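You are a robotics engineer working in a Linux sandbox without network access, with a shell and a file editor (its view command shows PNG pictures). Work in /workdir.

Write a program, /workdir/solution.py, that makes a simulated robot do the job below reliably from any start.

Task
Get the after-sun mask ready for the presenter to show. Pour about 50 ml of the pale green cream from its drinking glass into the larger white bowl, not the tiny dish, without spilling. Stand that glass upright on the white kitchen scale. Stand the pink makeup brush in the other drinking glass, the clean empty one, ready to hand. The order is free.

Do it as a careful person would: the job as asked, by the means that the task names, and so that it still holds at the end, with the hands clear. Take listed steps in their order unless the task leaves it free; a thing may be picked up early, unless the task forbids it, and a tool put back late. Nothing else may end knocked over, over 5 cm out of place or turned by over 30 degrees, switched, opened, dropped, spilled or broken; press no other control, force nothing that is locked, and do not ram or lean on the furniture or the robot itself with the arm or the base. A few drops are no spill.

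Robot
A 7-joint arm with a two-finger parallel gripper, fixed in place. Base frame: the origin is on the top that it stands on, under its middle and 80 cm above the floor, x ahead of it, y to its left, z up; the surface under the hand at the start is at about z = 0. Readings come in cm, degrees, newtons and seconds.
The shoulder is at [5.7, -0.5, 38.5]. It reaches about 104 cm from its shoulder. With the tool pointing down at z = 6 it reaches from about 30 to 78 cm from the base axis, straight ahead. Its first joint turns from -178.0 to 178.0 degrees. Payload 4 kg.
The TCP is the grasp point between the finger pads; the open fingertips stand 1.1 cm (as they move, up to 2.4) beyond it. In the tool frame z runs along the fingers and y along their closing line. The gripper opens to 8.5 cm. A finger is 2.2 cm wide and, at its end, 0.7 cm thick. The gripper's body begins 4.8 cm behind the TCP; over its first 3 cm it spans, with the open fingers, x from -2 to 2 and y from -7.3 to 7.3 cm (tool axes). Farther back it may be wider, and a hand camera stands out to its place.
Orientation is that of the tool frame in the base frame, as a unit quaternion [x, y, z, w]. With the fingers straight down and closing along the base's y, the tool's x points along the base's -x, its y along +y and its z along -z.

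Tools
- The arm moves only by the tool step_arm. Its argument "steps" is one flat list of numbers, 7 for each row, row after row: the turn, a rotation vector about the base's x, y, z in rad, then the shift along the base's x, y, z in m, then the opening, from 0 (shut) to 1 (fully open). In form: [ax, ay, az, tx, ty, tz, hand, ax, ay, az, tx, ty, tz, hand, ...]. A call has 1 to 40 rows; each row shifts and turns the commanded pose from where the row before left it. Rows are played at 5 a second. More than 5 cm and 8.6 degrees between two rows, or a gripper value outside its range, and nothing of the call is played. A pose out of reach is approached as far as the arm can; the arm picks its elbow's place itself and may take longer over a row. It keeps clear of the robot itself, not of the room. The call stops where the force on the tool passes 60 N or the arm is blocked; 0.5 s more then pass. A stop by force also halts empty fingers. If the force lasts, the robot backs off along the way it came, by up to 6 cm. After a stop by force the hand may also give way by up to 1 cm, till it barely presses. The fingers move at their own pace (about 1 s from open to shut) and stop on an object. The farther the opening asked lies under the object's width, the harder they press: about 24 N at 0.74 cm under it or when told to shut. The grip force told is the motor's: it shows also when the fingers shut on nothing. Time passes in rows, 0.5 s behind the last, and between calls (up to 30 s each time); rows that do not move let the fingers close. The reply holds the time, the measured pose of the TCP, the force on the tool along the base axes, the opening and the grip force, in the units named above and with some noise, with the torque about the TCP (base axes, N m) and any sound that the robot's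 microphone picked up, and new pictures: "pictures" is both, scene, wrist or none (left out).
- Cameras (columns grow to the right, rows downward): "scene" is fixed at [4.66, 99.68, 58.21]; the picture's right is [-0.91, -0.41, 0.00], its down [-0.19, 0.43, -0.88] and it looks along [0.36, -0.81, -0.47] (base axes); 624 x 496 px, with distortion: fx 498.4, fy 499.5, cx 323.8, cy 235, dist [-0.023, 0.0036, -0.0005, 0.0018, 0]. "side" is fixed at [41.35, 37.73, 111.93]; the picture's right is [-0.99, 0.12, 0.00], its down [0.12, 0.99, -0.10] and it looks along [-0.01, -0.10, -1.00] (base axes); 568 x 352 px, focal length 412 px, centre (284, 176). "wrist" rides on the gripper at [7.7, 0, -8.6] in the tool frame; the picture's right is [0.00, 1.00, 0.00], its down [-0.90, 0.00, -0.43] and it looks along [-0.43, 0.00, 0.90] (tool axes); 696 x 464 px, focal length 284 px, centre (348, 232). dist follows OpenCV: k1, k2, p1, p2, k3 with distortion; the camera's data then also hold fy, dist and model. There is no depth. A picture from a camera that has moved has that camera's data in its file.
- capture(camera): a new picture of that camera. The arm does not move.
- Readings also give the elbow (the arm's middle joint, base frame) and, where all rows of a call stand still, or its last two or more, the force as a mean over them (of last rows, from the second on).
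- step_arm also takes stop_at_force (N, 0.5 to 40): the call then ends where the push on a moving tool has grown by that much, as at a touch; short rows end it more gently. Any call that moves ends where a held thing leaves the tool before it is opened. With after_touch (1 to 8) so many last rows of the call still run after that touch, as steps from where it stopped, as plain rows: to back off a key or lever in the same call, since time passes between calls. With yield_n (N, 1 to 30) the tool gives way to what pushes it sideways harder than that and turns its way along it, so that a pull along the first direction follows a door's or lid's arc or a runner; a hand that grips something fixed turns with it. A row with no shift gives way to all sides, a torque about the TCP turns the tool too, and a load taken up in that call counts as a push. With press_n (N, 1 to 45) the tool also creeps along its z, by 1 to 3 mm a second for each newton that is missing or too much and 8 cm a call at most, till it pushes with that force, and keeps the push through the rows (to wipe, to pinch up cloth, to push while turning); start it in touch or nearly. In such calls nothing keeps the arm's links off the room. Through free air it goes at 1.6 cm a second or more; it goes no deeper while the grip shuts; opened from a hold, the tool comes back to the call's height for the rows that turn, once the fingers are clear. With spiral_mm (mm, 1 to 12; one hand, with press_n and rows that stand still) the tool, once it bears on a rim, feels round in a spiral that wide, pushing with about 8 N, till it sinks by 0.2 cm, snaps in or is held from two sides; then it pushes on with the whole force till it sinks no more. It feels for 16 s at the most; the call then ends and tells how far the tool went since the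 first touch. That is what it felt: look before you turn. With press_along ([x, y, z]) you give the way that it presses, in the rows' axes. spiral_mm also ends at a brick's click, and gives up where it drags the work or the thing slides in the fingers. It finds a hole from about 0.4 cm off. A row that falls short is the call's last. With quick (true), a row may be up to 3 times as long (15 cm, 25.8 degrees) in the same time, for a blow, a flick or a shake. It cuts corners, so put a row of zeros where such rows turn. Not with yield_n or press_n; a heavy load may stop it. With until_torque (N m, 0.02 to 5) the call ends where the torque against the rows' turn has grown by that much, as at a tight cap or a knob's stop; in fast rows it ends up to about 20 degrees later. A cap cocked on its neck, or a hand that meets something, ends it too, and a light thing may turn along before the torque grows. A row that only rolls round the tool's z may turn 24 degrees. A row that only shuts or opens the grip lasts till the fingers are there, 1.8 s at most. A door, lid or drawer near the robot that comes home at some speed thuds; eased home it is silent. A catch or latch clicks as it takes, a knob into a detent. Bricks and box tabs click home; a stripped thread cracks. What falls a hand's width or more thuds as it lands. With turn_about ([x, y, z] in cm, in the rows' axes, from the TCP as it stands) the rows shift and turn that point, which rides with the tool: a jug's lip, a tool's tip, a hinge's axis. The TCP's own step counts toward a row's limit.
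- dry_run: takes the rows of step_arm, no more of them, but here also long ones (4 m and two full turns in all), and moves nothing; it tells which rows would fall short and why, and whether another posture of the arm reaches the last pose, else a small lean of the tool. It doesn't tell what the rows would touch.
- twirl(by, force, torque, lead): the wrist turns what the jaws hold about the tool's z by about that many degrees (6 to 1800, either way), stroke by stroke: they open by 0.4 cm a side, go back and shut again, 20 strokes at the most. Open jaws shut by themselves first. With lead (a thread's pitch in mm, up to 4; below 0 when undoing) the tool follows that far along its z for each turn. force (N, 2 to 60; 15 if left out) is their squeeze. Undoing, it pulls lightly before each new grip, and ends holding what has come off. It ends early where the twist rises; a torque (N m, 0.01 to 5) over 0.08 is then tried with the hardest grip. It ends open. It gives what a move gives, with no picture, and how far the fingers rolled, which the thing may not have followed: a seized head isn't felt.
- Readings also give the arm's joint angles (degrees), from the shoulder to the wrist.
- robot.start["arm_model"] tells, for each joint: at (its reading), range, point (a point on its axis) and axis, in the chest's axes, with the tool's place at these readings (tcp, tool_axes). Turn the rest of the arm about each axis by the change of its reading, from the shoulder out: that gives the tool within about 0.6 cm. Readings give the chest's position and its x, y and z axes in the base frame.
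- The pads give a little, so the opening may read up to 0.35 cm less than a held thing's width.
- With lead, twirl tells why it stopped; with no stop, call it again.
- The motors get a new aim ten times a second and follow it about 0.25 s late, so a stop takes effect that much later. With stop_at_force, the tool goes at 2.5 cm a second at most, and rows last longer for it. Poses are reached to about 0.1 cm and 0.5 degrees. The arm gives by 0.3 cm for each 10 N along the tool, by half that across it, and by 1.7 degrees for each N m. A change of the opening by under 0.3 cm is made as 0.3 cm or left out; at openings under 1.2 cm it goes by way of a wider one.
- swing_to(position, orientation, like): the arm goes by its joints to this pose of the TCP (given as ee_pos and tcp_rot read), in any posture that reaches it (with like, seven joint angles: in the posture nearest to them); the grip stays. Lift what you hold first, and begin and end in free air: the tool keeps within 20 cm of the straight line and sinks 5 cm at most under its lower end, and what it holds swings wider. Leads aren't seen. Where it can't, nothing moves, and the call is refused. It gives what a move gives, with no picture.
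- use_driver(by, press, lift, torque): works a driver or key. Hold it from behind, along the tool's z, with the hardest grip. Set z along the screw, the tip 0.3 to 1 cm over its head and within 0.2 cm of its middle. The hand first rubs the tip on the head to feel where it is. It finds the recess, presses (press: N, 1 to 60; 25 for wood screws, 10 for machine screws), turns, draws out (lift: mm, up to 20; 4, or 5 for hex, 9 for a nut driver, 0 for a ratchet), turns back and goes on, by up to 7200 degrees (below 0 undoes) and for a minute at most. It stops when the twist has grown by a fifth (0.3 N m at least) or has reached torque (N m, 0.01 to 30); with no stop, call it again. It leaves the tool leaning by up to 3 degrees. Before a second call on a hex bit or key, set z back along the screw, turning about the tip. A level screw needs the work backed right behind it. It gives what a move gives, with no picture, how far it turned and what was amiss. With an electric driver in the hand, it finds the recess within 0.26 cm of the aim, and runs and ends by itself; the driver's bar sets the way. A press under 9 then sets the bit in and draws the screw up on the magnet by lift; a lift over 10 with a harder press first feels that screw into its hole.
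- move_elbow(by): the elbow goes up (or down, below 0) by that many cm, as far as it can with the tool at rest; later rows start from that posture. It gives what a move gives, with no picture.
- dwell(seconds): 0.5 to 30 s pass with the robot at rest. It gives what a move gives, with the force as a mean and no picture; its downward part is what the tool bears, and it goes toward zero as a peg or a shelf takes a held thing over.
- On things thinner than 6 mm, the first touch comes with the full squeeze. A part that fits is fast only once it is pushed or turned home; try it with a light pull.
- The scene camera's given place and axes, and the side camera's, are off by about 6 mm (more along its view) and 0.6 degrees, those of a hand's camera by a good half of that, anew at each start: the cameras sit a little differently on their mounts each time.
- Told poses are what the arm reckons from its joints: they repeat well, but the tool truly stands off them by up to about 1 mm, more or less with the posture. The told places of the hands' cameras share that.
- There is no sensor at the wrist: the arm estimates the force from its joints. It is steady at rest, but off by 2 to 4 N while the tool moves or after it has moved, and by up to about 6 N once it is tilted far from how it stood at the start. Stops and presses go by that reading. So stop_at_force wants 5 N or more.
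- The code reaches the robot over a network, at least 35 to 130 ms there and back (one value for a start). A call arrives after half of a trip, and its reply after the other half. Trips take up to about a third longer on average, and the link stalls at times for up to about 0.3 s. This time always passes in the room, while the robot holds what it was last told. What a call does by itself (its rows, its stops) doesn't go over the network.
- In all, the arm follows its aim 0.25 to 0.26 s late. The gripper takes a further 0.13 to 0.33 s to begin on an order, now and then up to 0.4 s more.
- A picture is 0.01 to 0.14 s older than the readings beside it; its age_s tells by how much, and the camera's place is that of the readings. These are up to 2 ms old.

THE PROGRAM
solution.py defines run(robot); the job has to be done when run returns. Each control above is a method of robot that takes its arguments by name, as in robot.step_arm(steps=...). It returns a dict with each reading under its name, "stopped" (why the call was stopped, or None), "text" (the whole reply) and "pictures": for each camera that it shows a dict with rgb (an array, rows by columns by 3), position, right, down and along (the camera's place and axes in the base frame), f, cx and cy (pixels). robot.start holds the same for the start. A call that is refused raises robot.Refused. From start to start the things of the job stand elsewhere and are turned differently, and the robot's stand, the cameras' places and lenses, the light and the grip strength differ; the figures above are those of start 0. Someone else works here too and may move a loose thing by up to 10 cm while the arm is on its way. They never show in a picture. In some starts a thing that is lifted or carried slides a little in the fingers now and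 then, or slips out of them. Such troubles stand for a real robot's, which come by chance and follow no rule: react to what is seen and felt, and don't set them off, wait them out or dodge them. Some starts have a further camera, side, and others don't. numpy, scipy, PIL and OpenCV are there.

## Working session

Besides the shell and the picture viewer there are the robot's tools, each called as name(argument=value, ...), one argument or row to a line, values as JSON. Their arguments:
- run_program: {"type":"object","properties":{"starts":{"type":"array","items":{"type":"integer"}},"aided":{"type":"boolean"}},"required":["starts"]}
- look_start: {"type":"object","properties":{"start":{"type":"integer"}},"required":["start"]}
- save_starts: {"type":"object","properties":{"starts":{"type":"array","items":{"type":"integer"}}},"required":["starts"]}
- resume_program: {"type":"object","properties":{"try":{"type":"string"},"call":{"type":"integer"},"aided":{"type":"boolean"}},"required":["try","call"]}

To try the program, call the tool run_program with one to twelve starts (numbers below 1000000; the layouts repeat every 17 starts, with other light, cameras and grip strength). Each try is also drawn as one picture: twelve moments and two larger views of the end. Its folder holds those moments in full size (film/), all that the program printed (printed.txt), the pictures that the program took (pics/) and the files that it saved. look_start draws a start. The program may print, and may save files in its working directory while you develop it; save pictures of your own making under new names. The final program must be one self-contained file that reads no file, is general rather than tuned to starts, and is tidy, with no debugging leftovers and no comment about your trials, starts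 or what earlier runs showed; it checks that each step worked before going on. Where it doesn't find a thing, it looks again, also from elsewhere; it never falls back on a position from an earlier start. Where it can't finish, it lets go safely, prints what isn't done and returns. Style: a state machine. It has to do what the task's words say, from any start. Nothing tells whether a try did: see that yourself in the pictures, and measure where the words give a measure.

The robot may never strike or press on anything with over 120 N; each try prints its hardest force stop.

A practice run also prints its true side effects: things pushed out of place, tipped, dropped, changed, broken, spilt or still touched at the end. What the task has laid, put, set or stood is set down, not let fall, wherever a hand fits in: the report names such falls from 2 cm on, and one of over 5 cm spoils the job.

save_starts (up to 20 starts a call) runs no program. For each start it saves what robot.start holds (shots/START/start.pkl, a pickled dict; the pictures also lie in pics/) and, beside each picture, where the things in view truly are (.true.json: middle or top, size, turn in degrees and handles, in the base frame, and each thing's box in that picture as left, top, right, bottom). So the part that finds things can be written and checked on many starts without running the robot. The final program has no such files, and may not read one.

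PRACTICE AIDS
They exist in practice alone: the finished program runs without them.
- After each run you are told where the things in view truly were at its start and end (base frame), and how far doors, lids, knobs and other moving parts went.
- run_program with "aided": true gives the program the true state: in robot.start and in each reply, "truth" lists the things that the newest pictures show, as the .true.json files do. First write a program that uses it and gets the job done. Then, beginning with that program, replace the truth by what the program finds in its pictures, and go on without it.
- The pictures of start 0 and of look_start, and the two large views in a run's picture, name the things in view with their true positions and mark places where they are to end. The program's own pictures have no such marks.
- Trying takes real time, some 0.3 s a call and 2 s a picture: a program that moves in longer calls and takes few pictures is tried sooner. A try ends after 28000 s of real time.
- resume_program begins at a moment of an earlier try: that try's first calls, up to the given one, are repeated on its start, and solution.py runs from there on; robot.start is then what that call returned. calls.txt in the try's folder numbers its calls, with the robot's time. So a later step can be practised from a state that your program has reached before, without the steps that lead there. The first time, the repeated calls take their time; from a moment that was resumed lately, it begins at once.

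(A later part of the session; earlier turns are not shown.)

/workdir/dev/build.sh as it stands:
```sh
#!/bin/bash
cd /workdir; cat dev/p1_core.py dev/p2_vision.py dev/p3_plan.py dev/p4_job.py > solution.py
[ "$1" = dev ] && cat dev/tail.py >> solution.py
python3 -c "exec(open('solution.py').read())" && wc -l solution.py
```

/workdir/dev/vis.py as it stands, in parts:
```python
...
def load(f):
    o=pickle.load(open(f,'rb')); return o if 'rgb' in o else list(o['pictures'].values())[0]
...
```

View /tmp/a.png

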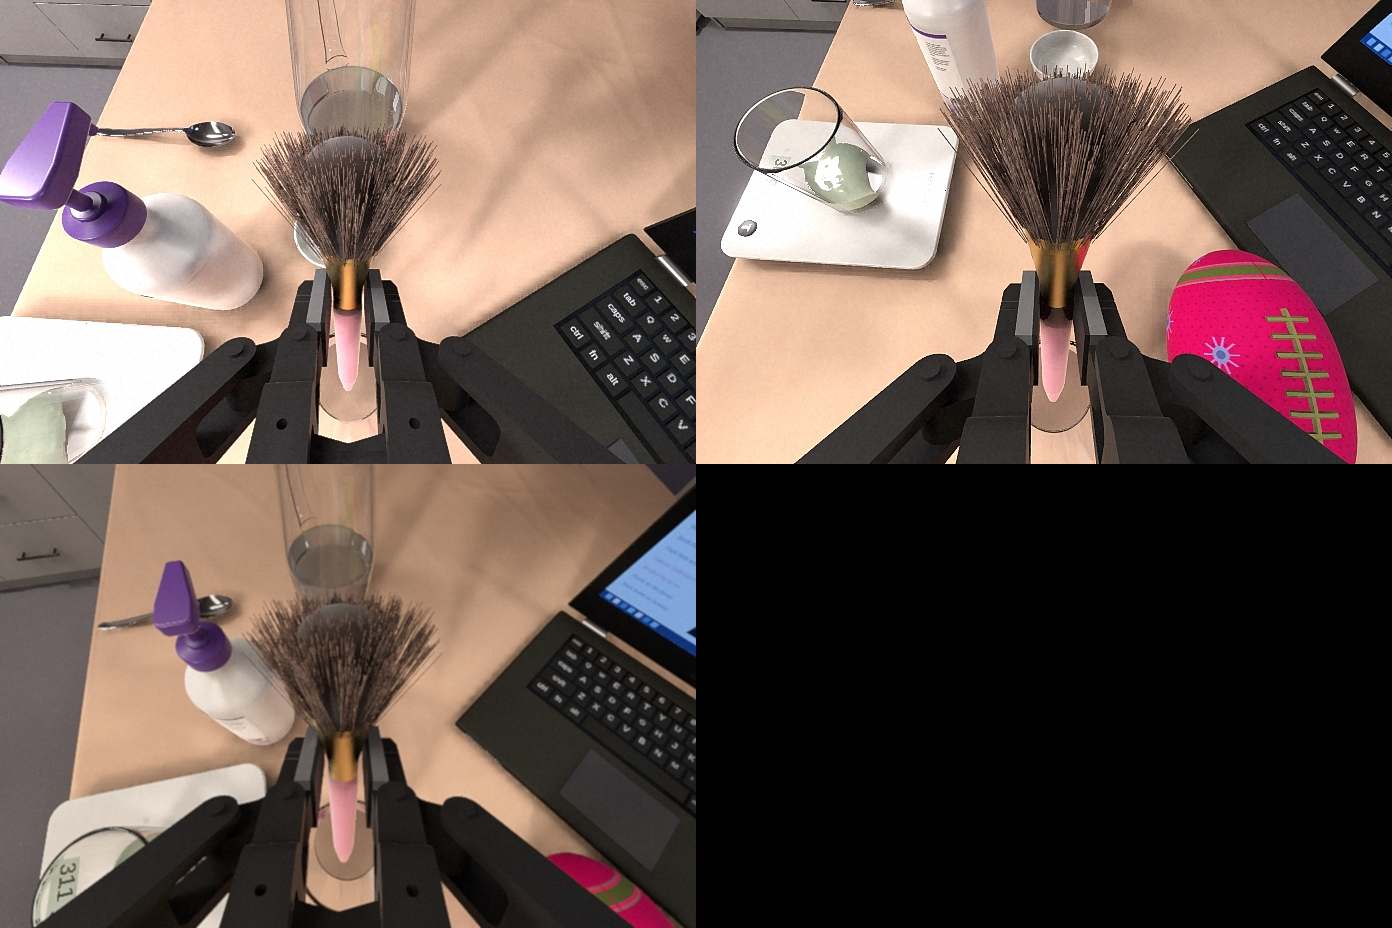

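```bash
cd /workdir; dev/build.sh dev
```

```text
1414 solution.py
```

run_program(
  starts=[506,100,101,102,103,104,105,106,107,108,109,110],
)

```text
start 506: the program ran to its end; ended at 272 s after 116 calls; force stops 0; side effects: none; picture: runs/016_start506/film.png
truly, at the start (base frame, cm): glass of mask cream middle [39.2, 13.8, 4.6], turned -138.0 degrees; mixing bowl middle [30.0, 25.8, 3.4], turned -47.0 degrees; kitchen scale pan top [56.8, 52.1, 1.8], turned -135.0 degrees; makeup brush middle [44.5, 39.5, 1.6], turned 136.0 degrees; tumbler middle [75.2, 40.2, 4.6], turned 42.0 degrees; red badminton racket middle [61.1, -3.5, 1.0], turned -131.0 degrees; pink rugby ball middle [71.5, 16.7, 5.2], turned -132.0 degrees; blue badminton racket middle [45.6, -12.5, 1.5], turned 65.0 degrees
truly, at the end (base frame, cm): glass of mask cream middle [56.8, 52.5, 6.4], turned -156.0 degrees; mixing bowl middle [30.0, 25.8, 3.4], turned -47.0 degrees; kitchen scale pan top [56.8, 52.1, 1.8], turned -135.0 degrees; makeup brush middle [76.7, 41.4, 8.6], turned 54.0 degrees; tumbler middle [75.2, 40.2, 4.6], turned 42.0 degrees; kitchen scale tare button middle [45.5, 55.6, 1.9], slid to -0.0 (shut 0.0, open 0.2); kitchen scale middle [55.5, 53.4, 0.9], turned -135.0 degrees; after sun lotion pump bottle pump middle [74.2, 55.9, 19.8], slid to -0.0 (shut 0.0, open 1.3); after sun lotion pump bottle middle [73.5, 55.2, 8.9], turned -135.0 degrees; pink rugby ball middle [71.5, 16.7, 5.2], turned -132.0 degrees
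truly, parts that move: kitchen scale tare button slides from 0 (shut) to 2 (open) mm: -0 at the start, -0 to -0 on the way, -0 at the end; after sun lotion pump bottle pump slides from 0 (shut) to 13 (open) mm: -0 at the start, -0 to -0 on the way, -0 at the end; body mask box lid turns from 0 (shut) to 170 (open) degrees: -0 at the start, -0 to -0 on the way, -0 at the end; touchpad slides from 0 (shut) to 1 (open) mm: -0 at the start, -0 to -0 on the way, -0 at the end; ctrl key slides from 0 (shut) to 1 (open) mm: -0 at the start, -0 to -0 on the way, -0 at the end; fn key slides from 0 (shut) to 1 (open) mm: -0 at the start, -0 to -0 on the way, -0 at the end; shift key slides from 0 (shut) to 1 (open) mm: -0 at the start, -0 to -0 on the way, -0 at the end; caps key slides from 0 (shut) to 1 (open) mm: -0 at the start, -0 to -0 on the way, -0 at the end
TAKE_BRUSH: the brush isn't where it was
The scale read [361, 316] g, so 45 ml are poured.

start 100: the program ran to its end; ended at 247 s after 102 calls; force stops 0; side effects: none; picture: runs/016_start100/film.png
truly, at the start (base frame, cm): glass of mask cream middle [40.5, 18.6, 4.6], turned 103.0 degrees; mixing bowl middle [37.2, 39.3, 3.4], turned 33.0 degrees; kitchen scale pan top [60.3, 55.7, 1.8], turned -135.0 degrees; makeup brush middle [58.5, 33.7, 1.6], turned 132.0 degrees; tumbler middle [75.8, 42.3, 4.6], turned 117.0 degrees; body mask box lid middle [44.4, -33.9, 20.5], turned to -0.0 degrees (shut 0.0, open 170.0); blue badminton racket middle [49.2, -9.0, 1.5], turned 65.0 degrees; yellow flying disc middle [68.8, -26.8, 8.1], turned -121.0 degrees; red badminton racket middle [64.6, 0.0, 1.0], turned -131.0 degrees; body mask box middle [44.5, -33.9, 10.2], turned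 -136.0 degrees; face mask sachet middle [39.3, -22.1, 1.4]; face mask sachet middle [36.9, -15.4, 0.2]; face mask sachet middle [28.1, -23.1, 0.4]; pink rugby ball middle [75.1, 20.2, 5.2], turned -132.0 degrees
truly, at the end (base frame, cm): glass of mask cream middle [60.3, 55.6, 6.4], turned 79.0 degrees; mixing bowl middle [37.2, 39.3, 3.4], turned 33.0 degrees; kitchen scale pan top [60.3, 55.7, 1.8], turned -135.0 degrees; makeup brush middle [77.0, 43.6, 8.7], turned 51.0 degrees; tumbler middle [75.8, 42.3, 4.6], turned 117.0 degrees; kitchen scale tare button middle [49.1, 59.1, 1.9], slid to -0.0 (shut 0.0, open 0.2); kitchen scale middle [59.0, 56.9, 0.9], turned -135.0 degrees; after sun lotion pump bottle pump middle [77.8, 59.4, 19.8], slid to -0.0 (shut 0.0, open 1.3); after sun lotion pump bottle middle [77.1, 58.7, 8.9], turned -135.0 degrees; pink rugby ball middle [75.1, 20.2, 5.2], turned -132.0 degrees
truly, parts that move: body mask box lid turns from 0 (shut) to 170 (open) degrees: -0 at the start, -0 to -0 on the way, -0 at the end; kitchen scale tare button slides from 0 (shut) to 2 (open) mm: -0 at the start, -0 to -0 on the way, -0 at the end; after sun lotion pump bottle pump slides from 0 (shut) to 13 (open) mm: -0 at the start, -0 to -0 on the way, -0 at the end; ctrl key slides from 0 (shut) to 1 (open) mm: -0 at the start, -0 to -0 on the way, -0 at the end; touchpad slides from 0 (shut) to 1 (open) mm: -0 at the start, -0 to -0 on the way, -0 at the end; fn key slides from 0 (shut) to 1 (open) mm: -0 at the start, -0 to -0 on the way, -0 at the end; alt key slides from 0 (shut) to 1 (open) mm: -0 at the start, -0 to -0 on the way, -0 at the end; space key slides from 0 (shut) to 1 (open) mm: -0 at the start, -0 to -0 on the way, -0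 at the end
The scale read [350, 300] g, so 50 ml are poured.

start 101: the program ran to its end; ended at 317 s after 116 calls; force stops 0; side effects: none; picture: runs/016_start101/film.png
truly, at the start (base frame, cm): glass of mask cream middle [31.7, 12.2, 4.6], turned -143.0 degrees; mixing bowl middle [39.7, 40.8, 3.4], turned -146.0 degrees; kitchen scale pan top [56.8, 52.1, 1.8], turned -135.0 degrees; makeup brush middle [55.8, 26.0, 1.6], turned 161.0 degrees; tumbler middle [63.1, 36.9, 4.6], turned -132.0 degrees; kitchen scale tare button middle [45.5, 55.6, 1.9], slid to -0.0 (shut 0.0, open 0.2)
truly, at the end (base frame, cm): glass of mask cream middle [57.0, 52.0, 6.4], turned 106.0 degrees; mixing bowl middle [39.7, 40.8, 3.4], turned -146.0 degrees; kitchen scale pan top [56.8, 52.1, 1.8], turned -135.0 degrees; makeup brush middle [64.2, 38.9, 8.3], turned 42.0 degrees; tumbler middle [63.1, 36.9, 4.6], turned -132.0 degrees; kitchen scale tare button middle [45.5, 55.6, 1.9], slid to -0.0 (shut 0.0, open 0.2); kitchen scale middle [55.5, 53.4, 0.9], turned -135.0 degrees; after sun lotion pump bottle pump middle [74.2, 55.9, 19.8], slid to -0.0 (shut 0.0, open 1.3); after sun lotion pump bottle middle [73.5, 55.2, 8.9], turned -135.0 degrees; pink rugby ball middle [71.5, 16.7, 5.2], turned -132.0 degrees
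truly, parts that move: kitchen scale tare button slides from 0 (shut) to 2 (open) mm: -0 at the start, -0 to -0 on the way, -0 at the end; after sun lotion pump bottle pump slides from 0 (shut) to 13 (open) mm: -0 at the start, -0 to -0 on the way, -0 at the end; touchpad slides from 0 (shut) to 1 (open) mm: -0 at the start, -0 to -0 on the way, -0 at the end; space key slides from 0 (shut) to 1 (open) mm: -0 at the start, -0 to -0 on the way, -0 at the end; menu key slides from 0 (shut) to 1 (open) mm: -0 at the start, -0 to -0 on the way, -0 at the end; home key slides from 0 (shut) to 1 (open) mm: -0 at the start, -0 to -0 on the way, -0 at the end; left arrow key slides from 0 (shut) to 1 (open) mm: -0 at the start, -0 to -0 on the way, -0 at the end; down arrow key slides from 0 (shut) to 1 (open) mm: -0 at the start, -0 to -0 on the way, -0 at the end
TAKE_BRUSH: the brush isn't where it was
The scale read [356, 306] g, so 50 ml are poured.

start 102: the program ran to its end; ended at 261 s after 102 calls; force stops 0; side effects: none; picture: runs/016_start102/film.png
truly, at the start (base frame, cm): glass of mask cream middle [40.0, 35.4, 4.6], turned 102.0 degrees; mixing bowl middle [20.4, 25.4, 3.4], turned -145.0 degrees; kitchen scale pan top [56.8, 52.1, 1.8], turned -135.0 degrees; makeup brush middle [49.4, 41.4, 1.6], turned -45.0 degrees; tumbler middle [76.6, 39.5, 4.6], turned 104.0 degrees; kitchen scale tare button middle [45.5, 55.6, 1.9], slid to -0.0 (shut 0.0, open 0.2)
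truly, at the end (base frame, cm): glass of mask cream middle [56.8, 52.6, 6.4], turned 62.0 degrees; mixing bowl middle [20.4, 25.4, 3.4], turned -145.0 degrees; kitchen scale pan top [56.8, 52.1, 1.8], turned -135.0 degrees; makeup brush middle [77.8, 40.8, 8.7], turned 49.0 degrees; tumbler middle [76.6, 39.5, 4.6], turned 104.0 degrees; kitchen scale tare button middle [45.5, 55.6, 1.9], slid to -0.0 (shut 0.0, open 0.2); kitchen scale middle [55.5, 53.4, 0.9], turned -135.0 degrees; after sun lotion pump bottle pump middle [74.2, 55.9, 19.8], slid to -0.0 (shut 0.0, open 1.3); after sun lotion pump bottle middle [73.5, 55.2, 8.9], turned -135.0 degrees; pink rugby ball middle [71.5, 16.7, 5.2], turned -132.0 degrees
truly, parts that move: kitchen scale tare button slides from 0 (shut) to 2 (open) mm: -0 at the start, -0 to -0 on the way, -0 at the end; after sun lotion pump bottle pump slides from 0 (shut) to 13 (open) mm: -0 at the start, -0 to -0 on the way, -0 at the end; touchpad slides from 0 (shut) to 1 (open) mm: -0 at the start, -0 to -0 on the way, -0 at the end; ctrl key slides from 0 (shut) to 1 (open) mm: -0 at the start, -0 to -0 on the way, -0 at the end; fn key slides from 0 (shut) to 1 (open) mm: -0 at the start, -0 to -0 on the way, -0 at the end; shift key slides from 0 (shut) to 1 (open) mm: -0 at the start, -0 to -0 on the way, -0 at the end; alt key slides from 0 (shut) to 1 (open) mm: -0 at the start, -0 to -0 on the way, -0 at the end; letter z key slides from 0 (shut) to 1 (open) mm: -0 at the start, -0 to -0 on the way, -0 at the end
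The scale read [349, 301] g, so 48 ml are poured.

start 103: the program ran to its end; ended at 245 s after 107 calls; force stops 0; side effects: none; picture: runs/016_start103/film.png
truly, at the start (base frame, cm): glass of mask cream middle [32.6, 11.8, 4.6], turned -31.0 degrees; mixing bowl middle [20.4, 24.5, 3.4], turned -46.0 degrees; kitchen scale pan top [53.2, 48.6, 1.8], turned -135.0 degrees; makeup brush middle [40.9, 38.0, 1.6], turned 141.0 degrees; tumbler middle [51.5, 27.4, 4.6], turned 61.0 degrees; after sun lotion pump bottle pump middle [70.7, 52.3, 19.8], slid to -0.0 (shut 0.0, open 1.3); pink rugby ball middle [68.0, 13.1, 5.2], turned -132.0 degrees; kitchen scale middle [52.0, 49.9, 0.9], turned -135.0 degrees; after sun lotion pump bottle middle [70.0, 51.6, 8.9], turned -135.0 degrees; kitchen scale tare button middle [42.0, 52.1, 1.9], slid to -0.0 (shut 0.0, open 0.2)
truly, at the end (base frame, cm): glass of mask cream middle [53.0, 48.7, 6.4], turned -73.0 degrees; mixing bowl middle [20.4, 24.5, 3.4], turned -46.0 degrees; kitchen scale pan top [53.2, 48.6, 1.8], turned -135.0 degrees; makeup brush middle [52.5, 28.8, 8.7], turned 53.0 degrees; tumbler middle [51.5, 27.4, 4.6], turned 61.0 degrees; after sun lotion pump bottle pump middle [70.7, 52.3, 19.8], slid to -0.0 (shut 0.0, open 1.3); kitchen scale tare button middle [42.0, 52.1, 1.9], slid to -0.0 (shut 0.0, open 0.2); kitchen scale middle [52.0, 49.9, 0.9], turned -135.0 degrees; after sun lotion pump bottle middle [70.0, 51.6, 8.9], turned -135.0 degrees; pink rugby ball middle [68.0, 13.1, 5.2], turned -132.0 degrees
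truly, parts that move: after sun lotion pump bottle pump slides from 0 (shut) to 13 (open) mm: -0 at the start, -0 to -0 on the way, -0 at the end; kitchen scale tare button slides from 0 (shut) to 2 (open) mm: -0 at the start, -0 to -0 on the way, -0 at the end; touchpad slides from 0 (shut) to 1 (open) mm: -0 at the start, -0 to -0 on the way, -0 at the end; fn key slides from 0 (shut) to 1 (open) mm: -0 at the start, -0 to -0 on the way, -0 at the end; alt key slides from 0 (shut) to 1 (open) mm: -0 at the start, -0 to -0 on the way, -0 at the end; ctrl key slides from 0 (shut) to 1 (open) mm: -0 at the start, -0 to -0 on the way, -0 at the end; space key slides from 0 (shut) to 1 (open) mm: -0 at the start, -0 to -0 on the way, -0 at the end
STAND_BRUSH: the clean glass doesn't show under the brush
The scale read [351, 300] g, so 51 ml are poured.

start 104: the program ran to its end; ended at 237 s after 99 calls; force stops 0; side effects: none; picture: runs/016_start104/film.png
truly, at the start (base frame, cm): glass of mask cream middle [43.6, 20.9, 4.6], turned -61.0 degrees; mixing bowl middle [34.9, 38.8, 3.4], turned 131.0 degrees; kitchen scale pan top [60.3, 55.7, 1.8], turned -135.0 degrees; makeup brush middle [52.0, 45.5, 1.6], turned -52.0 degrees; tumbler middle [64.0, 34.4, 4.6], turned 88.0 degrees; body mask box lid middle [44.4, -33.9, 20.5], turned to -0.0 degrees (shut 0.0, open 170.0); blue badminton racket middle [49.2, -9.0, 1.5], turned 65.0 degrees; red badminton racket middle [64.6, 0.0, 1.0], turned -131.0 degrees; yellow flying disc middle [68.8, -26.8, 8.1], turned -121.0 degrees; body mask box middle [44.5, -33.9, 10.2], turned -136.0 degrees; face mask sachet middle [36.9, -15.4, 0.2]; face mask sachet middle [39.3, -22.1, 1.4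]
truly, at the end (base frame, cm): glass of mask cream middle [60.2, 55.2, 6.4], turned -79.0 degrees; mixing bowl middle [34.9, 38.8, 3.4], turned 131.0 degrees; kitchen scale pan top [60.3, 55.7, 1.8], turned -135.0 degrees; makeup brush middle [65.4, 35.4, 8.7], turned 31.0 degrees; tumbler middle [64.0, 34.5, 4.6], turned 88.0 degrees; kitchen scale tare button middle [49.1, 59.1, 1.9], slid to -0.0 (shut 0.0, open 0.2); kitchen scale middle [59.0, 56.9, 0.9], turned -135.0 degrees; after sun lotion pump bottle pump middle [77.8, 59.4, 19.8], slid to -0.0 (shut 0.0, open 1.3); after sun lotion pump bottle middle [77.1, 58.7, 8.9], turned -135.0 degrees; pink rugby ball middle [75.1, 20.2, 5.2], turned -132.0 degrees
truly, parts that move: body mask box lid turns from 0 (shut) to 170 (open) degrees: -0 at the start, -0 to -0 on the way, -0 at the end; kitchen scale tare button slides from 0 (shut) to 2 (open) mm: -0 at the start, -0 to -0 on the way, -0 at the end; after sun lotion pump bottle pump slides from 0 (shut) to 13 (open) mm: -0 at the start, -0 to -0 on the way, -0 at the end; touchpad slides from 0 (shut) to 1 (open) mm: -0 at the start, -0 to -0 on the way, -0 at the end; ctrl key slides from 0 (shut) to 1 (open) mm: -0 at the start, -0 to -0 on the way, -0 at the end; alt key slides from 0 (shut) to 1 (open) mm: -0 at the start, -0 to -0 on the way, -0 at the end; space key slides from 0 (shut) to 1 (open) mm: -0 at the start, -0 to -0 on the way, -0 at the end; shift key slides from 0 (shut) to 1 (open) mm: -0 at the start, -0 to -0 on the way, -0 at the end
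The scale read [347, 301] g, so 46 ml are poured.

start 105: the program ran to its end; ended at 295 s after 122 calls; force stops 0; side effects: none; picture: runs/016_start105/film.png
truly, at the start (base frame, cm): glass of mask cream middle [34.6, 13.2, 4.6], turned -4.0 degrees; mixing bowl middle [40.9, 43.0, 3.4], turned -116.0 degrees; kitchen scale pan top [63.8, 59.2, 1.8], turned -135.0 degrees; makeup brush middle [63.8, 32.8, 1.6], turned 142.0 degrees; tumbler middle [77.0, 46.6, 4.6], turned 148.0 degrees
truly, at the end (base frame, cm): glass of mask cream middle [63.5, 59.0, 6.4], turned -17.0 degrees; mixing bowl middle [40.9, 43.0, 3.4], turned -116.0 degrees; kitchen scale pan top [63.8, 59.2, 1.8], turned -135.0 degrees; makeup brush middle [77.8, 48.1, 8.7], turned 56.0 degrees; tumbler middle [77.0, 46.6, 4.6], turned 148.0 degrees; kitchen scale tare button middle [52.6, 62.7, 1.9], slid to -0.0 (shut 0.0, open 0.2); kitchen scale middle [62.6, 60.5, 0.9], turned -135.0 degrees; after sun lotion pump bottle pump middle [81.3, 62.9, 19.8], slid to -0.0 (shut 0.0, open 1.3); after sun lotion pump bottle middle [80.6, 62.2, 8.9], turned -135.0 degrees; pink rugby ball middle [78.6, 23.7, 5.2], turned -132.0 degrees
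truly, parts that move: kitchen scale tare button slides from 0 (shut) to 2 (open) mm: -0 at the start, -0 to -0 on the way, -0 at the end; after sun lotion pump bottle pump slides from 0 (shut) to 13 (open) mm: -0 at the start, -0 to -0 on the way, -0 at the end; body mask box lid turns from 0 (shut) to 170 (open) degrees: -0 at the start, -0 to -0 on the way, -0 at the end; touchpad slides from 0 (shut) to 1 (open) mm: -0 at the start, -0 to -0 on the way, -0 at the end; ctrl key slides from 0 (shut) to 1 (open) mm: -0 at the start, -0 to -0 on the way, -0 at the end; alt key slides from 0 (shut) to 1 (open) mm: -0 at the start, -0 to -0 on the way, -0 at the end; space key slides from 0 (shut) to 1 (open) mm: -0 at the start, -0 to -0 on the way, -0 at the end; fn key slides from 0 (shut) to 1 (open) mm: -0 at the start, -0 to -0 on the way, -0 at the end
The scale read [350, 350, 301] g, so 49 ml are poured.

start 106: the program ran to its end; ended at 280 s after 127 calls; force stops 0; side effects: none; picture: runs/016_start106/film.png
truly, at the start (base frame, cm): glass of mask cream middle [40.8, 16.3, 4.6], turned -145.0 degrees; mixing bowl middle [24.1, 25.0, 3.4], turned 70.0 degrees; kitchen scale pan top [60.3, 55.7, 1.8], turned -135.0 degrees; makeup brush middle [44.4, 44.6, 1.6], turned 96.0 degrees; tumbler middle [64.8, 36.7, 4.6], turned 16.0 degrees; body mask box lid middle [44.4, -33.9, 20.5], turned to -0.0 degrees (shut 0.0, open 170.0); blue badminton racket middle [49.2, -9.0, 1.5], turned 65.0 degrees; red badminton racket middle [64.6, 0.0, 1.0], turned -131.0 degrees; yellow flying disc middle [68.8, -26.8, 8.1], turned -121.0 degrees; body mask box middle [44.5, -33.9, 10.2], turned -136.0 degrees; face mask sachet middle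 [36.9, -15.4, 0.2]; face mask sachet middle [39.3, -22.1, 1.4]; pink rugby ball middle [75.1, 20.2, 5.2], turned -132.0 degrees
truly, at the end (base frame, cm): glass of mask cream middle [60.3, 55.9, 6.4], turned -165.0 degrees; mixing bowl middle [24.1, 25.0, 3.4], turned 70.0 degrees; kitchen scale pan top [60.3, 55.7, 1.8], turned -135.0 degrees; makeup brush middle [67.0, 37.9, 8.1], turned 21.0 degrees; tumbler middle [64.8, 36.7, 4.6], turned 16.0 degrees; kitchen scale tare button middle [49.1, 59.1, 1.9], slid to -0.0 (shut 0.0, open 0.2); kitchen scale middle [59.0, 56.9, 0.9], turned -135.0 degrees; after sun lotion pump bottle pump middle [77.8, 59.4, 19.8], slid to -0.0 (shut 0.0, open 1.3); after sun lotion pump bottle middle [77.1, 58.7, 8.9], turned -135.0 degrees; pink rugby ball middle [75.1, 20.2, 5.2], turned -132.0 degrees
truly, parts that move: body mask box lid turns from 0 (shut) to 170 (open) degrees: -0 at the start, -0 to -0 on the way, -0 at the end; kitchen scale tare button slides from 0 (shut) to 2 (open) mm: -0 at the start, -0 to -0 on the way, -0 at the end; after sun lotion pump bottle pump slides from 0 (shut) to 13 (open) mm: -0 at the start, -0 to -0 on the way, -0 at the end; touchpad slides from 0 (shut) to 1 (open) mm: -0 at the start, -0 to -0 on the way, -0 at the end; ctrl key slides from 0 (shut) to 1 (open) mm: -0 at the start, -0 to -0 on the way, -0 at the end; space key slides from 0 (shut) to 1 (open) mm: -0 at the start, -0 to -0 on the way, -0 at the end; shift key slides from 0 (shut) to 1 (open) mm: -0 at the start, -0 to -0 on the way, -0 at the end; fn key slides from 0 (shut) to 1 (open) mm: -0 at the start, -0 to -0 on the way, -0 at the end
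TAKE_BRUSH: the brush isn't where it was
STAND_BRUSH: the clean glass doesn't show under the brush
The scale read [355, 303] g, so 52 ml are poured.

start 107: the program ran to its end; ended at 235 s after 96 calls; force stops 0; side effects: none; picture: runs/016_start107/film.png
truly, at the start (base frame, cm): glass of mask cream middle [39.5, 23.1, 4.6], turned -32.0 degrees; mixing bowl middle [29.1, 35.4, 3.4], turned 25.0 degrees; kitchen scale pan top [56.8, 59.2, 1.8], turned -135.0 degrees; makeup brush middle [48.9, 42.9, 1.6], turned 116.0 degrees; tumbler middle [66.6, 36.6, 4.6], turned -129.0 degrees; blue badminton racket middle [45.6, -5.4, 1.5], turned 65.0 degrees; body mask box lid middle [40.9, -30.4, 20.5], turned to -0.0 degrees (shut 0.0, open 170.0); red badminton racket middle [61.1, 3.6, 1.0], turned -131.0 degrees; face mask sachet middle [33.4, -11.9, 0.2]; yellow flying disc middle [65.3, -23.3, 8.1], turned -121.0 degrees; face mask sachet middle [35.8, -18.6, 1.4]
truly, at the end (base frame, cm): glass of mask cream middle [56.7, 59.2, 6.4], turned -37.0 degrees; mixing bowl middle [29.1, 35.4, 3.4], turned 25.0 degrees; kitchen scale pan top [56.8, 59.2, 1.8], turned -135.0 degrees; makeup brush middle [67.7, 37.9, 8.6], turned 51.0 degrees; tumbler middle [66.6, 36.6, 4.6], turned -129.0 degrees; kitchen scale tare button middle [45.5, 62.6, 1.9], slid to -0.0 (shut 0.0, open 0.2); kitchen scale middle [55.5, 60.5, 0.9], turned -135.0 degrees; after sun lotion pump bottle pump middle [74.2, 62.9, 19.8], slid to -0.0 (shut 0.0, open 1.3); after sun lotion pump bottle middle [73.5, 62.2, 8.9], turned -135.0 degrees; pink rugby ball middle [71.5, 23.7, 5.2], turned -132.0 degrees
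truly, parts that move: body mask box lid turns from 0 (shut) to 170 (open) degrees: -0 at the start, -0 to -0 on the way, -0 at the end; kitchen scale tare button slides from 0 (shut) to 2 (open) mm: -0 at the start, -0 to -0 on the way, -0 at the end; after sun lotion pump bottle pump slides from 0 (shut) to 13 (open) mm: -0 at the start, -0 to -0 on the way, -0 at the end; touchpad slides from 0 (shut) to 1 (open) mm: -0 at the start, -0 to -0 on the way, -0 at the end; ctrl key slides from 0 (shut) to 1 (open) mm: -0 at the start, -0 to -0 on the way, -0 at the end; alt key slides from 0 (shut) to 1 (open) mm: -0 at the start, -0 to -0 on the way, -0 at the end; space key slides from 0 (shut) to 1 (open) mm: -0 at the start, -0 to -0 on the way, -0 at the end; shift key slides from 0 (shut) to 1 (open) mm: -0 at the start, -0 to -0 on the way, -0 at the end
The scale read [354, 305] g, so 49 ml are poured.

start 108: the program ran to its end; ended at 331 s after 134 calls; force stops 0; side effects: none; picture: runs/016_start108/film.png
truly, at the start (base frame, cm): glass of mask cream middle [30.2, 10.4, 4.6], turned -34.0 degrees; mixing bowl middle [27.8, 27.5, 3.4], turned -42.0 degrees; kitchen scale pan top [53.2, 48.6, 1.8], turned -135.0 degrees; makeup brush middle [38.0, 35.6, 1.6], turned 140.0 degrees; tumbler middle [65.7, 31.6, 4.6], turned 12.0 degrees; after sun lotion pump bottle pump middle [70.7, 52.3, 19.8], slid to -0.0 (shut 0.0, open 1.3)
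truly, at the end (base frame, cm): glass of mask cream middle [53.2, 48.9, 6.4], turned -53.0 degrees; mixing bowl middle [27.8, 27.5, 3.4], turned -42.0 degrees; kitchen scale pan top [53.2, 48.6, 1.8], turned -135.0 degrees; makeup brush middle [66.8, 32.9, 8.7], turned 49.0 degrees; tumbler middle [65.7, 31.6, 4.6], turned 12.0 degrees; after sun lotion pump bottle pump middle [70.7, 52.3, 19.8], slid to -0.0 (shut 0.0, open 1.3); kitchen scale tare button middle [42.0, 52.1, 1.9], slid to -0.0 (shut 0.0, open 0.2); kitchen scale middle [52.0, 49.9, 0.9], turned -135.0 degrees; after sun lotion pump bottle middle [70.0, 51.6, 8.9], turned -135.0 degrees; pink rugby ball middle [68.0, 13.1, 5.2], turned -132.0 degrees
truly, parts that move: after sun lotion pump bottle pump slides from 0 (shut) to 13 (open) mm: -0 at the start, -0 to -0 on the way, -0 at the end; kitchen scale tare button slides from 0 (shut) to 2 (open) mm: -0 at the start, -0 to -0 on the way, -0 at the end; body mask box lid turns from 0 (shut) to 170 (open) degrees: -0 at the start, -0 to -0 on the way, -0 at the end; touchpad slides from 0 (shut) to 1 (open) mm: -0 at the start, -0 to -0 on the way, -0 at the end; ctrl key slides from 0 (shut) to 1 (open) mm: -0 at the start, -0 to -0 on the way, -0 at the end; fn key slides from 0 (shut) to 1 (open) mm: -0 at the start, -0 to -0 on the way, -0 at the end; alt key slides from 0 (shut) to 1 (open) mm: -0 at the start, -0 to -0 on the way, -0 at the end; shift key slides from 0 (shut) to 1 (open) mm: -0 at the start, -0 to -0 on the way, -0 at the end
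The scale read [346, 322, 297] g, so 49 ml are poured.

start 109: the program ran to its end; ended at 232 s after 97 calls; force stops 0; side effects: none; picture: runs/016_start109/film.png
truly, at the start (base frame, cm): glass of mask cream middle [26.4, 11.7, 4.6], turned -108.0 degrees; mixing bowl middle [39.0, 25.6, 3.4], turned -71.0 degrees; kitchen scale pan top [56.8, 52.1, 1.8], turned -135.0 degrees; makeup brush middle [50.5, 38.5, 1.6], turned 150.0 degrees; tumbler middle [65.5, 31.5, 4.6], turned 178.0 degrees; red badminton racket middle [61.1, -3.5, 1.0], turned -131.0 degrees; blue badminton racket middle [45.6, -12.5, 1.5], turned 65.0 degrees; yellow flying disc middle [65.3, -30.4, 8.1], turned -121.0 degrees; pink rugby ball middle [71.5, 16.7, 5.2], turned -132.0 degrees; face mask sachet middle [33.4, -19.0, 0.2]; face mask sachet middle [35.8, -25.7, 1.4]; body mask box middle [40.9, -37.5, 10.2], turned -136.0 degrees
truly, at the end (base frame, cm): glass of mask cream middle [57.1, 52.6, 6.4], turned -164.0 degrees; mixing bowl middle [39.0, 25.6, 3.4], turned -71.0 degrees; kitchen scale pan top [56.8, 52.1, 1.8], turned -135.0 degrees; makeup brush middle [67.0, 30.8, 8.6], turned -28.0 degrees; tumbler middle [65.5, 31.5, 4.6], turned 178.0 degrees; kitchen scale tare button middle [45.5, 55.6, 1.9], slid to -0.0 (shut 0.0, open 0.2); kitchen scale middle [55.5, 53.4, 0.9], turned -135.0 degrees; after sun lotion pump bottle pump middle [74.2, 55.9, 19.8], slid to -0.0 (shut 0.0, open 1.3); after sun lotion pump bottle middle [73.5, 55.2, 8.9], turned -135.0 degrees; pink rugby ball middle [71.5, 16.7, 5.2], turned -132.0 degrees
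truly, parts that move: after sun lotion pump bottle pump slides from 0 (shut) to 13 (open) mm: -0 at the start, -0 to -0 on the way, -0 at the end; kitchen scale tare button slides from 0 (shut) to 2 (open) mm: -0 at the start, -0 to -0 on the way, -0 at the end; touchpad slides from 0 (shut) to 1 (open) mm: -0 at the start, -0 to -0 on the way, -0 at the end; alt key slides from 0 (shut) to 1 (open) mm: -0 at the start, -0 to -0 on the way, -0 at the end; fn key slides from 0 (shut) to 1 (open) mm: -0 at the start, -0 to -0 on the way, -0 at the end; ctrl key slides from 0 (shut) to 1 (open) mm: -0 at the start, -0 to -0 on the way, -0 at the end; space key slides from 0 (shut) to 1 (open) mm: -0 at the start, -0 to -0 on the way, -0 at the end; letter z key slides from 0 (shut) to 1 (open) mm: -0 at the start, -0 to -0 on the way, -0 at the end
The scale read [364, 321] g, so 43 ml are poured.

start 110: the program ran to its end; ended at 300 s after 131 calls; force stops 0; side effects: none; picture: runs/016_start110/film.png
truly, at the start (base frame, cm): glass of mask cream middle [48.8, 26.2, 4.6], turned -135.0 degrees; mixing bowl middle [31.0, 30.3, 3.4], turned -69.0 degrees; kitchen scale pan top [60.3, 55.6, 1.8], turned -135.0 degrees; makeup brush middle [48.9, 41.7, 1.6], turned -69.0 degrees; tumbler middle [61.9, 28.0, 4.6], turned -70.0 degrees; kitchen scale tare button middle [49.1, 59.1, 1.9], slid to -0.0 (shut 0.0, open 0.2)
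truly, at the end (base frame, cm): glass of mask cream middle [60.5, 56.1, 6.4], turned -144.0 degrees; mixing bowl middle [31.0, 30.3, 3.4], turned -69.0 degrees; kitchen scale pan top [60.3, 55.6, 1.8], turned -135.0 degrees; makeup brush middle [63.0, 29.4, 8.7], turned 51.0 degrees; tumbler middle [61.9, 28.0, 4.6], turned -70.0 degrees; kitchen scale tare button middle [49.1, 59.1, 1.9], slid to -0.0 (shut 0.0, open 0.2); kitchen scale middle [59.0, 56.9, 0.9], turned -135.0 degrees; after sun lotion pump bottle pump middle [77.8, 59.4, 19.8], slid to -0.0 (shut 0.0, open 1.3); after sun lotion pump bottle middle [77.1, 58.7, 8.9], turned -135.0 degrees; pink rugby ball middle [75.1, 20.2, 5.2], turned -132.0 degrees
truly, parts that move: kitchen scale tare button slides from 0 (shut) to 2 (open) mm: -0 at the start, -0 to -0 on the way, -0 at the end; after sun lotion pump bottle pump slides from 0 (shut) to 13 (open) mm: -0 at the start, -0 to -0 on the way, -0 at the end; touchpad slides from 0 (shut) to 1 (open) mm: -0 at the start, -0 to -0 on the way, -0 at the end; ctrl key slides from 0 (shut) to 1 (open) mm: -0 at the start, -0 to -0 on the way, -0 at the end; fn key slides from 0 (shut) to 1 (open) mm: -0 at the start, -0 to -0 on the way, -0 at the end; space key slides from 0 (shut) to 1 (open) mm: -0 at the start, -0 to -0 on the way, -0 at the end; alt key slides from 0 (shut) to 1 (open) mm: -0 at the start, -0 to -0 on the way, -0 at the end; menu key slides from 0 (shut) to 1 (open) mm: -0 at the start, -0 to -0 on the way, -0 at the end
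TAKE_GLASS: stopped in row 10: the held thing left the tool; the commanded pose is now the measured one
STAND_BRUSH: the clean glass doesn't show under the brush
The scale read [348, 296] g, so 52 ml are poured.
```

```bash
cd /workdir; for r in runs/01[56]_start*; do echo "$r $(grep -h -E 'drain|^END' $r/log.txt | sed 's/  drain plan//' | tr '\n' ';')"; done; grep -B8 -A22 TROUBLE runs/016_start110/log.txt | head -50 | cut -c1-190; grep -E "check_grip|drain|^[A-Z]" runs/016_start109/log.txt | cut -c1-150
```

```text
runs/015_start0  110,1 tilt 78.1 pool 0.00; 110,1 tilt 113.0 pool 0.00;END 282.9 [342, 289] clutter 48;
runs/015_start502  110,1 tilt 78.1 pool 3.30; 110,1 tilt 113.0 pool 4.60;END 390.2 [342, 342, 315, 292] clutter 63;
runs/015_start504  120,1 tilt 80.4 pool 2.50; 120,1 tilt 101.2 pool 4.10;END 277.6 [359, 309] clutter 93;
runs/015_start506  100,1 tilt 79.7 pool 2.10; 100,1 tilt 100.0 pool 4.00;END 750.0 [361, 312] clutter 44;
runs/015_start507  90,1 tilt 79.5 pool 0.00; 90,1 tilt 99.6 pool 3.80;END 258.9 [362, 311] clutter 65;
runs/015_start510  110,1 tilt 85.0 pool 0.00; 110,1 tilt 108.9 pool 4.20;END 239.6 [347, 297] clutter 60;
runs/015_start518  100,1 tilt 82.6 pool 2.20; 100,1 tilt 104.1 pool 4.20;END 295.6 [354, 306] clutter 71;
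runs/016_start100  90,1 tilt 85.0 pool 1.80; 90,1 tilt 106.5 pool 4.10;END 247.1 [350, 300] clutter 25;
runs/016_start101  90,1 tilt 81.6 pool 0.00; 90,1 tilt 103.0 pool 4.30;END 316.7 [356, 306] clutter 18;
runs/016_start102  110,1 tilt 85.0 pool 0.00; 110,1 tilt 107.3 pool 4.30;END 260.5 [349, 301] clutter 28;
runs/016_start103  100,1 tilt 84.4 pool 4.00;END 245.0 [351, 300] clutter 91;
runs/016_start104  90,1 tilt 85.0 pool 3.60;END 236.9 [347, 301] clutter 77;
runs/016_start105  90,1 tilt 85.0 pool 3.90;END 295.2 [350, 350, 301] clutter 37;
runs/016_start106  110,1 tilt 82.0 pool 0.00; 110,1 tilt 103.5 pool 4.30;END 279.8 [355, 303] clutter 62;
runs/016_start107  100,1 tilt 82.6 pool 4.20;END 235.3 [354, 305] clutter 66;
runs/016_start108  110,1 tilt 77.1 pool 3.10; 110,1 tilt 109.8 pool 4.30;END 331.1 [346, 322, 297] clutter 41;
runs/016_start109  -100,-1 tilt 78.9 pool 3.50;END 231.5 [364, 321] clutter 79;
runs/016_start110  100,1 tilt 85.0 pool 2.20; 100,1 tilt 108.1 pool 4.40;END 300.4 [348, 296] clutter 28;
runs/016_start506  100,1 tilt 79.7 pool 1.60; 100,1 tilt 100.0 pool 4.10;END 272.1 [361, 316] clutter 46;
  c037 wrist
  spot_rim [60.57 55.59 10.87] n2 mount [ 0.21  0.05  0.12  0.02 -0.2  -0.39]
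  c039 wrist
  spot_rim [60.58 55.6  10.87] n3 mount [ 0.22  0.07  0.16 -0.01 -0.21 -0.34]
  c041 wrist
  spot_rim [60.59 55.61 10.87] n4 mount [ 0.23  0.08  0.19 -0.03 -0.22 -0.31]
  c043 wrist
  45 step_arm 111.5 [60.58, 55.57, 17.1] F [1.2, 0.3, -1.7] q [29, 65, -3, 82, 66, -43, -32] stopped in row 10: the held thing left the tool; the commanded pose is now the measured on 6.9s
  TROUBLE take_glass stopped in row 10: the held thing left the tool; the commanded pose is now the measured one
FIND_GLASS t 117.7 call 48 w 8.53
  50 swing_to 123.4 [48.97, 43.84, 29.03] F [2.9, -0.2, -0.9] q [45, 30, 0, 119, 0, -20, 0]  4.8s
  c051 wrist
  spot_rim [61.98 55.77 10.87] n1 mount [ 0.23  0.08  0.19 -0.03 -0.22 -0.31]
TAKE_GLASS t 123.4 call 51 w 8.53
  53 swing_to 129.6 [60.07, 48.75, 28.98] F [4.3, 0.6, -0.7] q [23, 49, -2, 92, 76, -44, -42]  5.8s
  c055 wrist
  spot_rim [61.98 55.82 10.87] n2 mount [ 0.19  0.08  0.18 -0.04 -0.24 -0.4 ]
  c057 wrist
  spot_rim [61.98 55.84 10.87] n3 mount [ 0.19  0.11  0.19 -0.08 -0.25 -0.4 ]
  c059 wrist
  spot_rim [61.98 55.85 10.87] n4 mount [ 0.19  0.11  0.21 -0.09 -0.25 -0.39]
  c061 wrist
  c064 wrist
  check_grip rim [ 2.95  0.   -1.37] tilt 0.2 w 7.6
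POUR t 147.2 call 64 w 7.6
  c067 wrist
  check_grip rim [ 2.95  0.   -1.37] tilt 44.7 w 7.6
  c069 wrist
  check_grip rim [ 2.95  0.   -1.37] tilt 62.2 w 7.6
  c072 wrist
  check_grip rim [ 2.95  0.   -1.37] tilt 85.0 w 7.6
--
  c100 wrist
  c102 wrist
  c105 wrist
STAND_BRUSH t 258.9 call 106 w 1.91
  dry every row is in reach
  c110 wrist
  check_brush tip [-9.86 -0.03  4.8 ]
  c112 wrist
  TROUBLE check_brush the clean glass doesn't show under the brush
  TROUBLE stand_brush the clean glass doesn't show under the brush
FIND_TUMBLER t 272.1 call 113 w 1.6
  dry every row is in reach
  c117 wrist
  spot_rim [61.89 28.08  9.07] n4 mount [ 0.16  0.14  0.15 -0.09 -0.28 -0.41]
STAND_BRUSH t 275.5 call 117 w 1.6
  dry every row is in reach
  c121 wrist
  check_brush tip [-9.81 -0.09  4.82]
SURVEY t 0.0 call 0 w 8.52
TAKE_GLASS t 20.3 call 7 w 8.52
  check_grip rim [ 2.95  0.   -1.37] tilt 0.2 w 7.72
STAND_GLASS t 51.9 call 20 w 7.72
  check_grip rim [ 2.85  0.07 -0.74] tilt 1.0 w 7.72
  check_grip rim [ 2.85  0.07 -0.74] tilt 0.2 w 7.72
WEIGH t 71.1 call 28 w 8.52
TAKE_GLASS t 78.9 call 32 w 8.52
  check_grip rim [ 2.95  0.   -1.37] tilt 0.0 w 7.72
POUR t 104.5 call 46 w 7.72
  check_grip rim [ 2.63  0.13 -1.  ] tilt 45.0 w 7.63
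  check_grip rim [ 2.63  0.13 -1.  ] tilt 62.3 w 7.6
  check_grip rim [ 2.63  0.13 -1.  ] tilt 78.7 w 7.6
  drain plan -100,-1 tilt 78.9 pool 3.50
STAND_GLASS t 138.8 call 55 w 7.6
  check_grip rim [ 2.63  0.13 -1.  ] tilt 0.2 w 7.6
  check_grip rim [ 2.63  0.13 -1.  ] tilt 0.2 w 7.6
WEIGH t 157.6 call 63 w 8.52
FIND_BRUSH t 165.9 call 67 w 8.52
TAKE_BRUSH t 170.6 call 70 w 8.52
STAND_BRUSH t 197.8 call 82 w 1.84
INSPECT t 222.4 call 91 w 3.52
END 231.5 [364, 321] clutter 79
```

```bash
cd /workdir; cat dev/pours.py
```

```text
import re,glob,os
def pours(run):
    """list of dict(before, after, shots=[(file,tilt)]) for each POUR state"""
    P=[];w=None;cur=None;last=None
    for l in open(run+'/log.txt'):
        if l.startswith('POUR'): cur=dict(run=run,before=w,after=None,shots=[]); P.append(cur)
        elif l[0]!=' ': cur=None
        m=re.match(r'  (c\d+) wrist',l)
        if m: last=f'{run}/{m[1]}.pkl'
        m=re.search(r'check_grip.*?tilt ([\d.]+)',l)
        if m and cur is not None: cur['shots'].append((last,float(m[1])))
        m=re.search(r'spot_weight (\d\d\d)',l)
        if m:
            w=int(m[1])
            if P and P[-1]['after'] is None: P[-1]['after']=w
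    return P
```

```bash
cd /workdir; python3 - <<'E'
import json,glob
t=json.load(open(glob.glob('shots/502/pics/*scene*.true.json')[0]))
for x in (t if isinstance(t,list) else t.get('things',t)):
    if 'glass' in x['name'] or 'tumbler' in x['name'] or 'bowl' in x['name']: print(x)
E
ls runs/016_start109/film runs/016_start109/pics | head -40
```

```text
{'name': 'glass of mask cream', 'centre': [50.8, 31.2, 4.6], 'size': [8.0, 7.8, 9.2], 'yaw': -55.0, 'tilt': 0, 'foot_top_z': [0.0, 9.2], 'box': [264, 269, 312, 336]}
{'name': 'mixing bowl', 'centre': [31.6, 17.7, 3.4], 'size': [15.0, 14.8, 6.8], 'yaw': 123.0, 'tilt': 0, 'foot_top_z': [0.0, 6.8], 'box': [379, 268, 466, 327]}
{'name': 'tumbler', 'centre': [68.2, 32.4, 4.6], 'size': [8.0, 7.8, 9.2], 'yaw': -122.0, 'tilt': 0, 'foot_top_z': [0.0, 9.2], 'box': [179, 257, 224, 319]}
runs/016_start109/film:
00_0s.png
01_20s.png
02_42s.png
03_60s.png
04_69s.png
05_94s.png
06_113s.png
07_139s.png
08_150s.png
09_166s.png
10_209s.png
11_232s.png

runs/016_start109/pics:
000_scene.json
000_scene.png
000_side.json
000_side.png
000_wrist.json
000_wrist.png
002_wrist.json
002_wrist.png
005_wrist.json
005_wrist.png
008_wrist.json
008_wrist.png
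009_scene.json
009_scene.png
014_wrist.json
014_wrist.png
017_wrist.json
017_wrist.png
019_wrist.json
019_wrist.png
021_wrist.json
021_wrist.png
025_wrist.json
025_wrist.png
028_wrist.json
```

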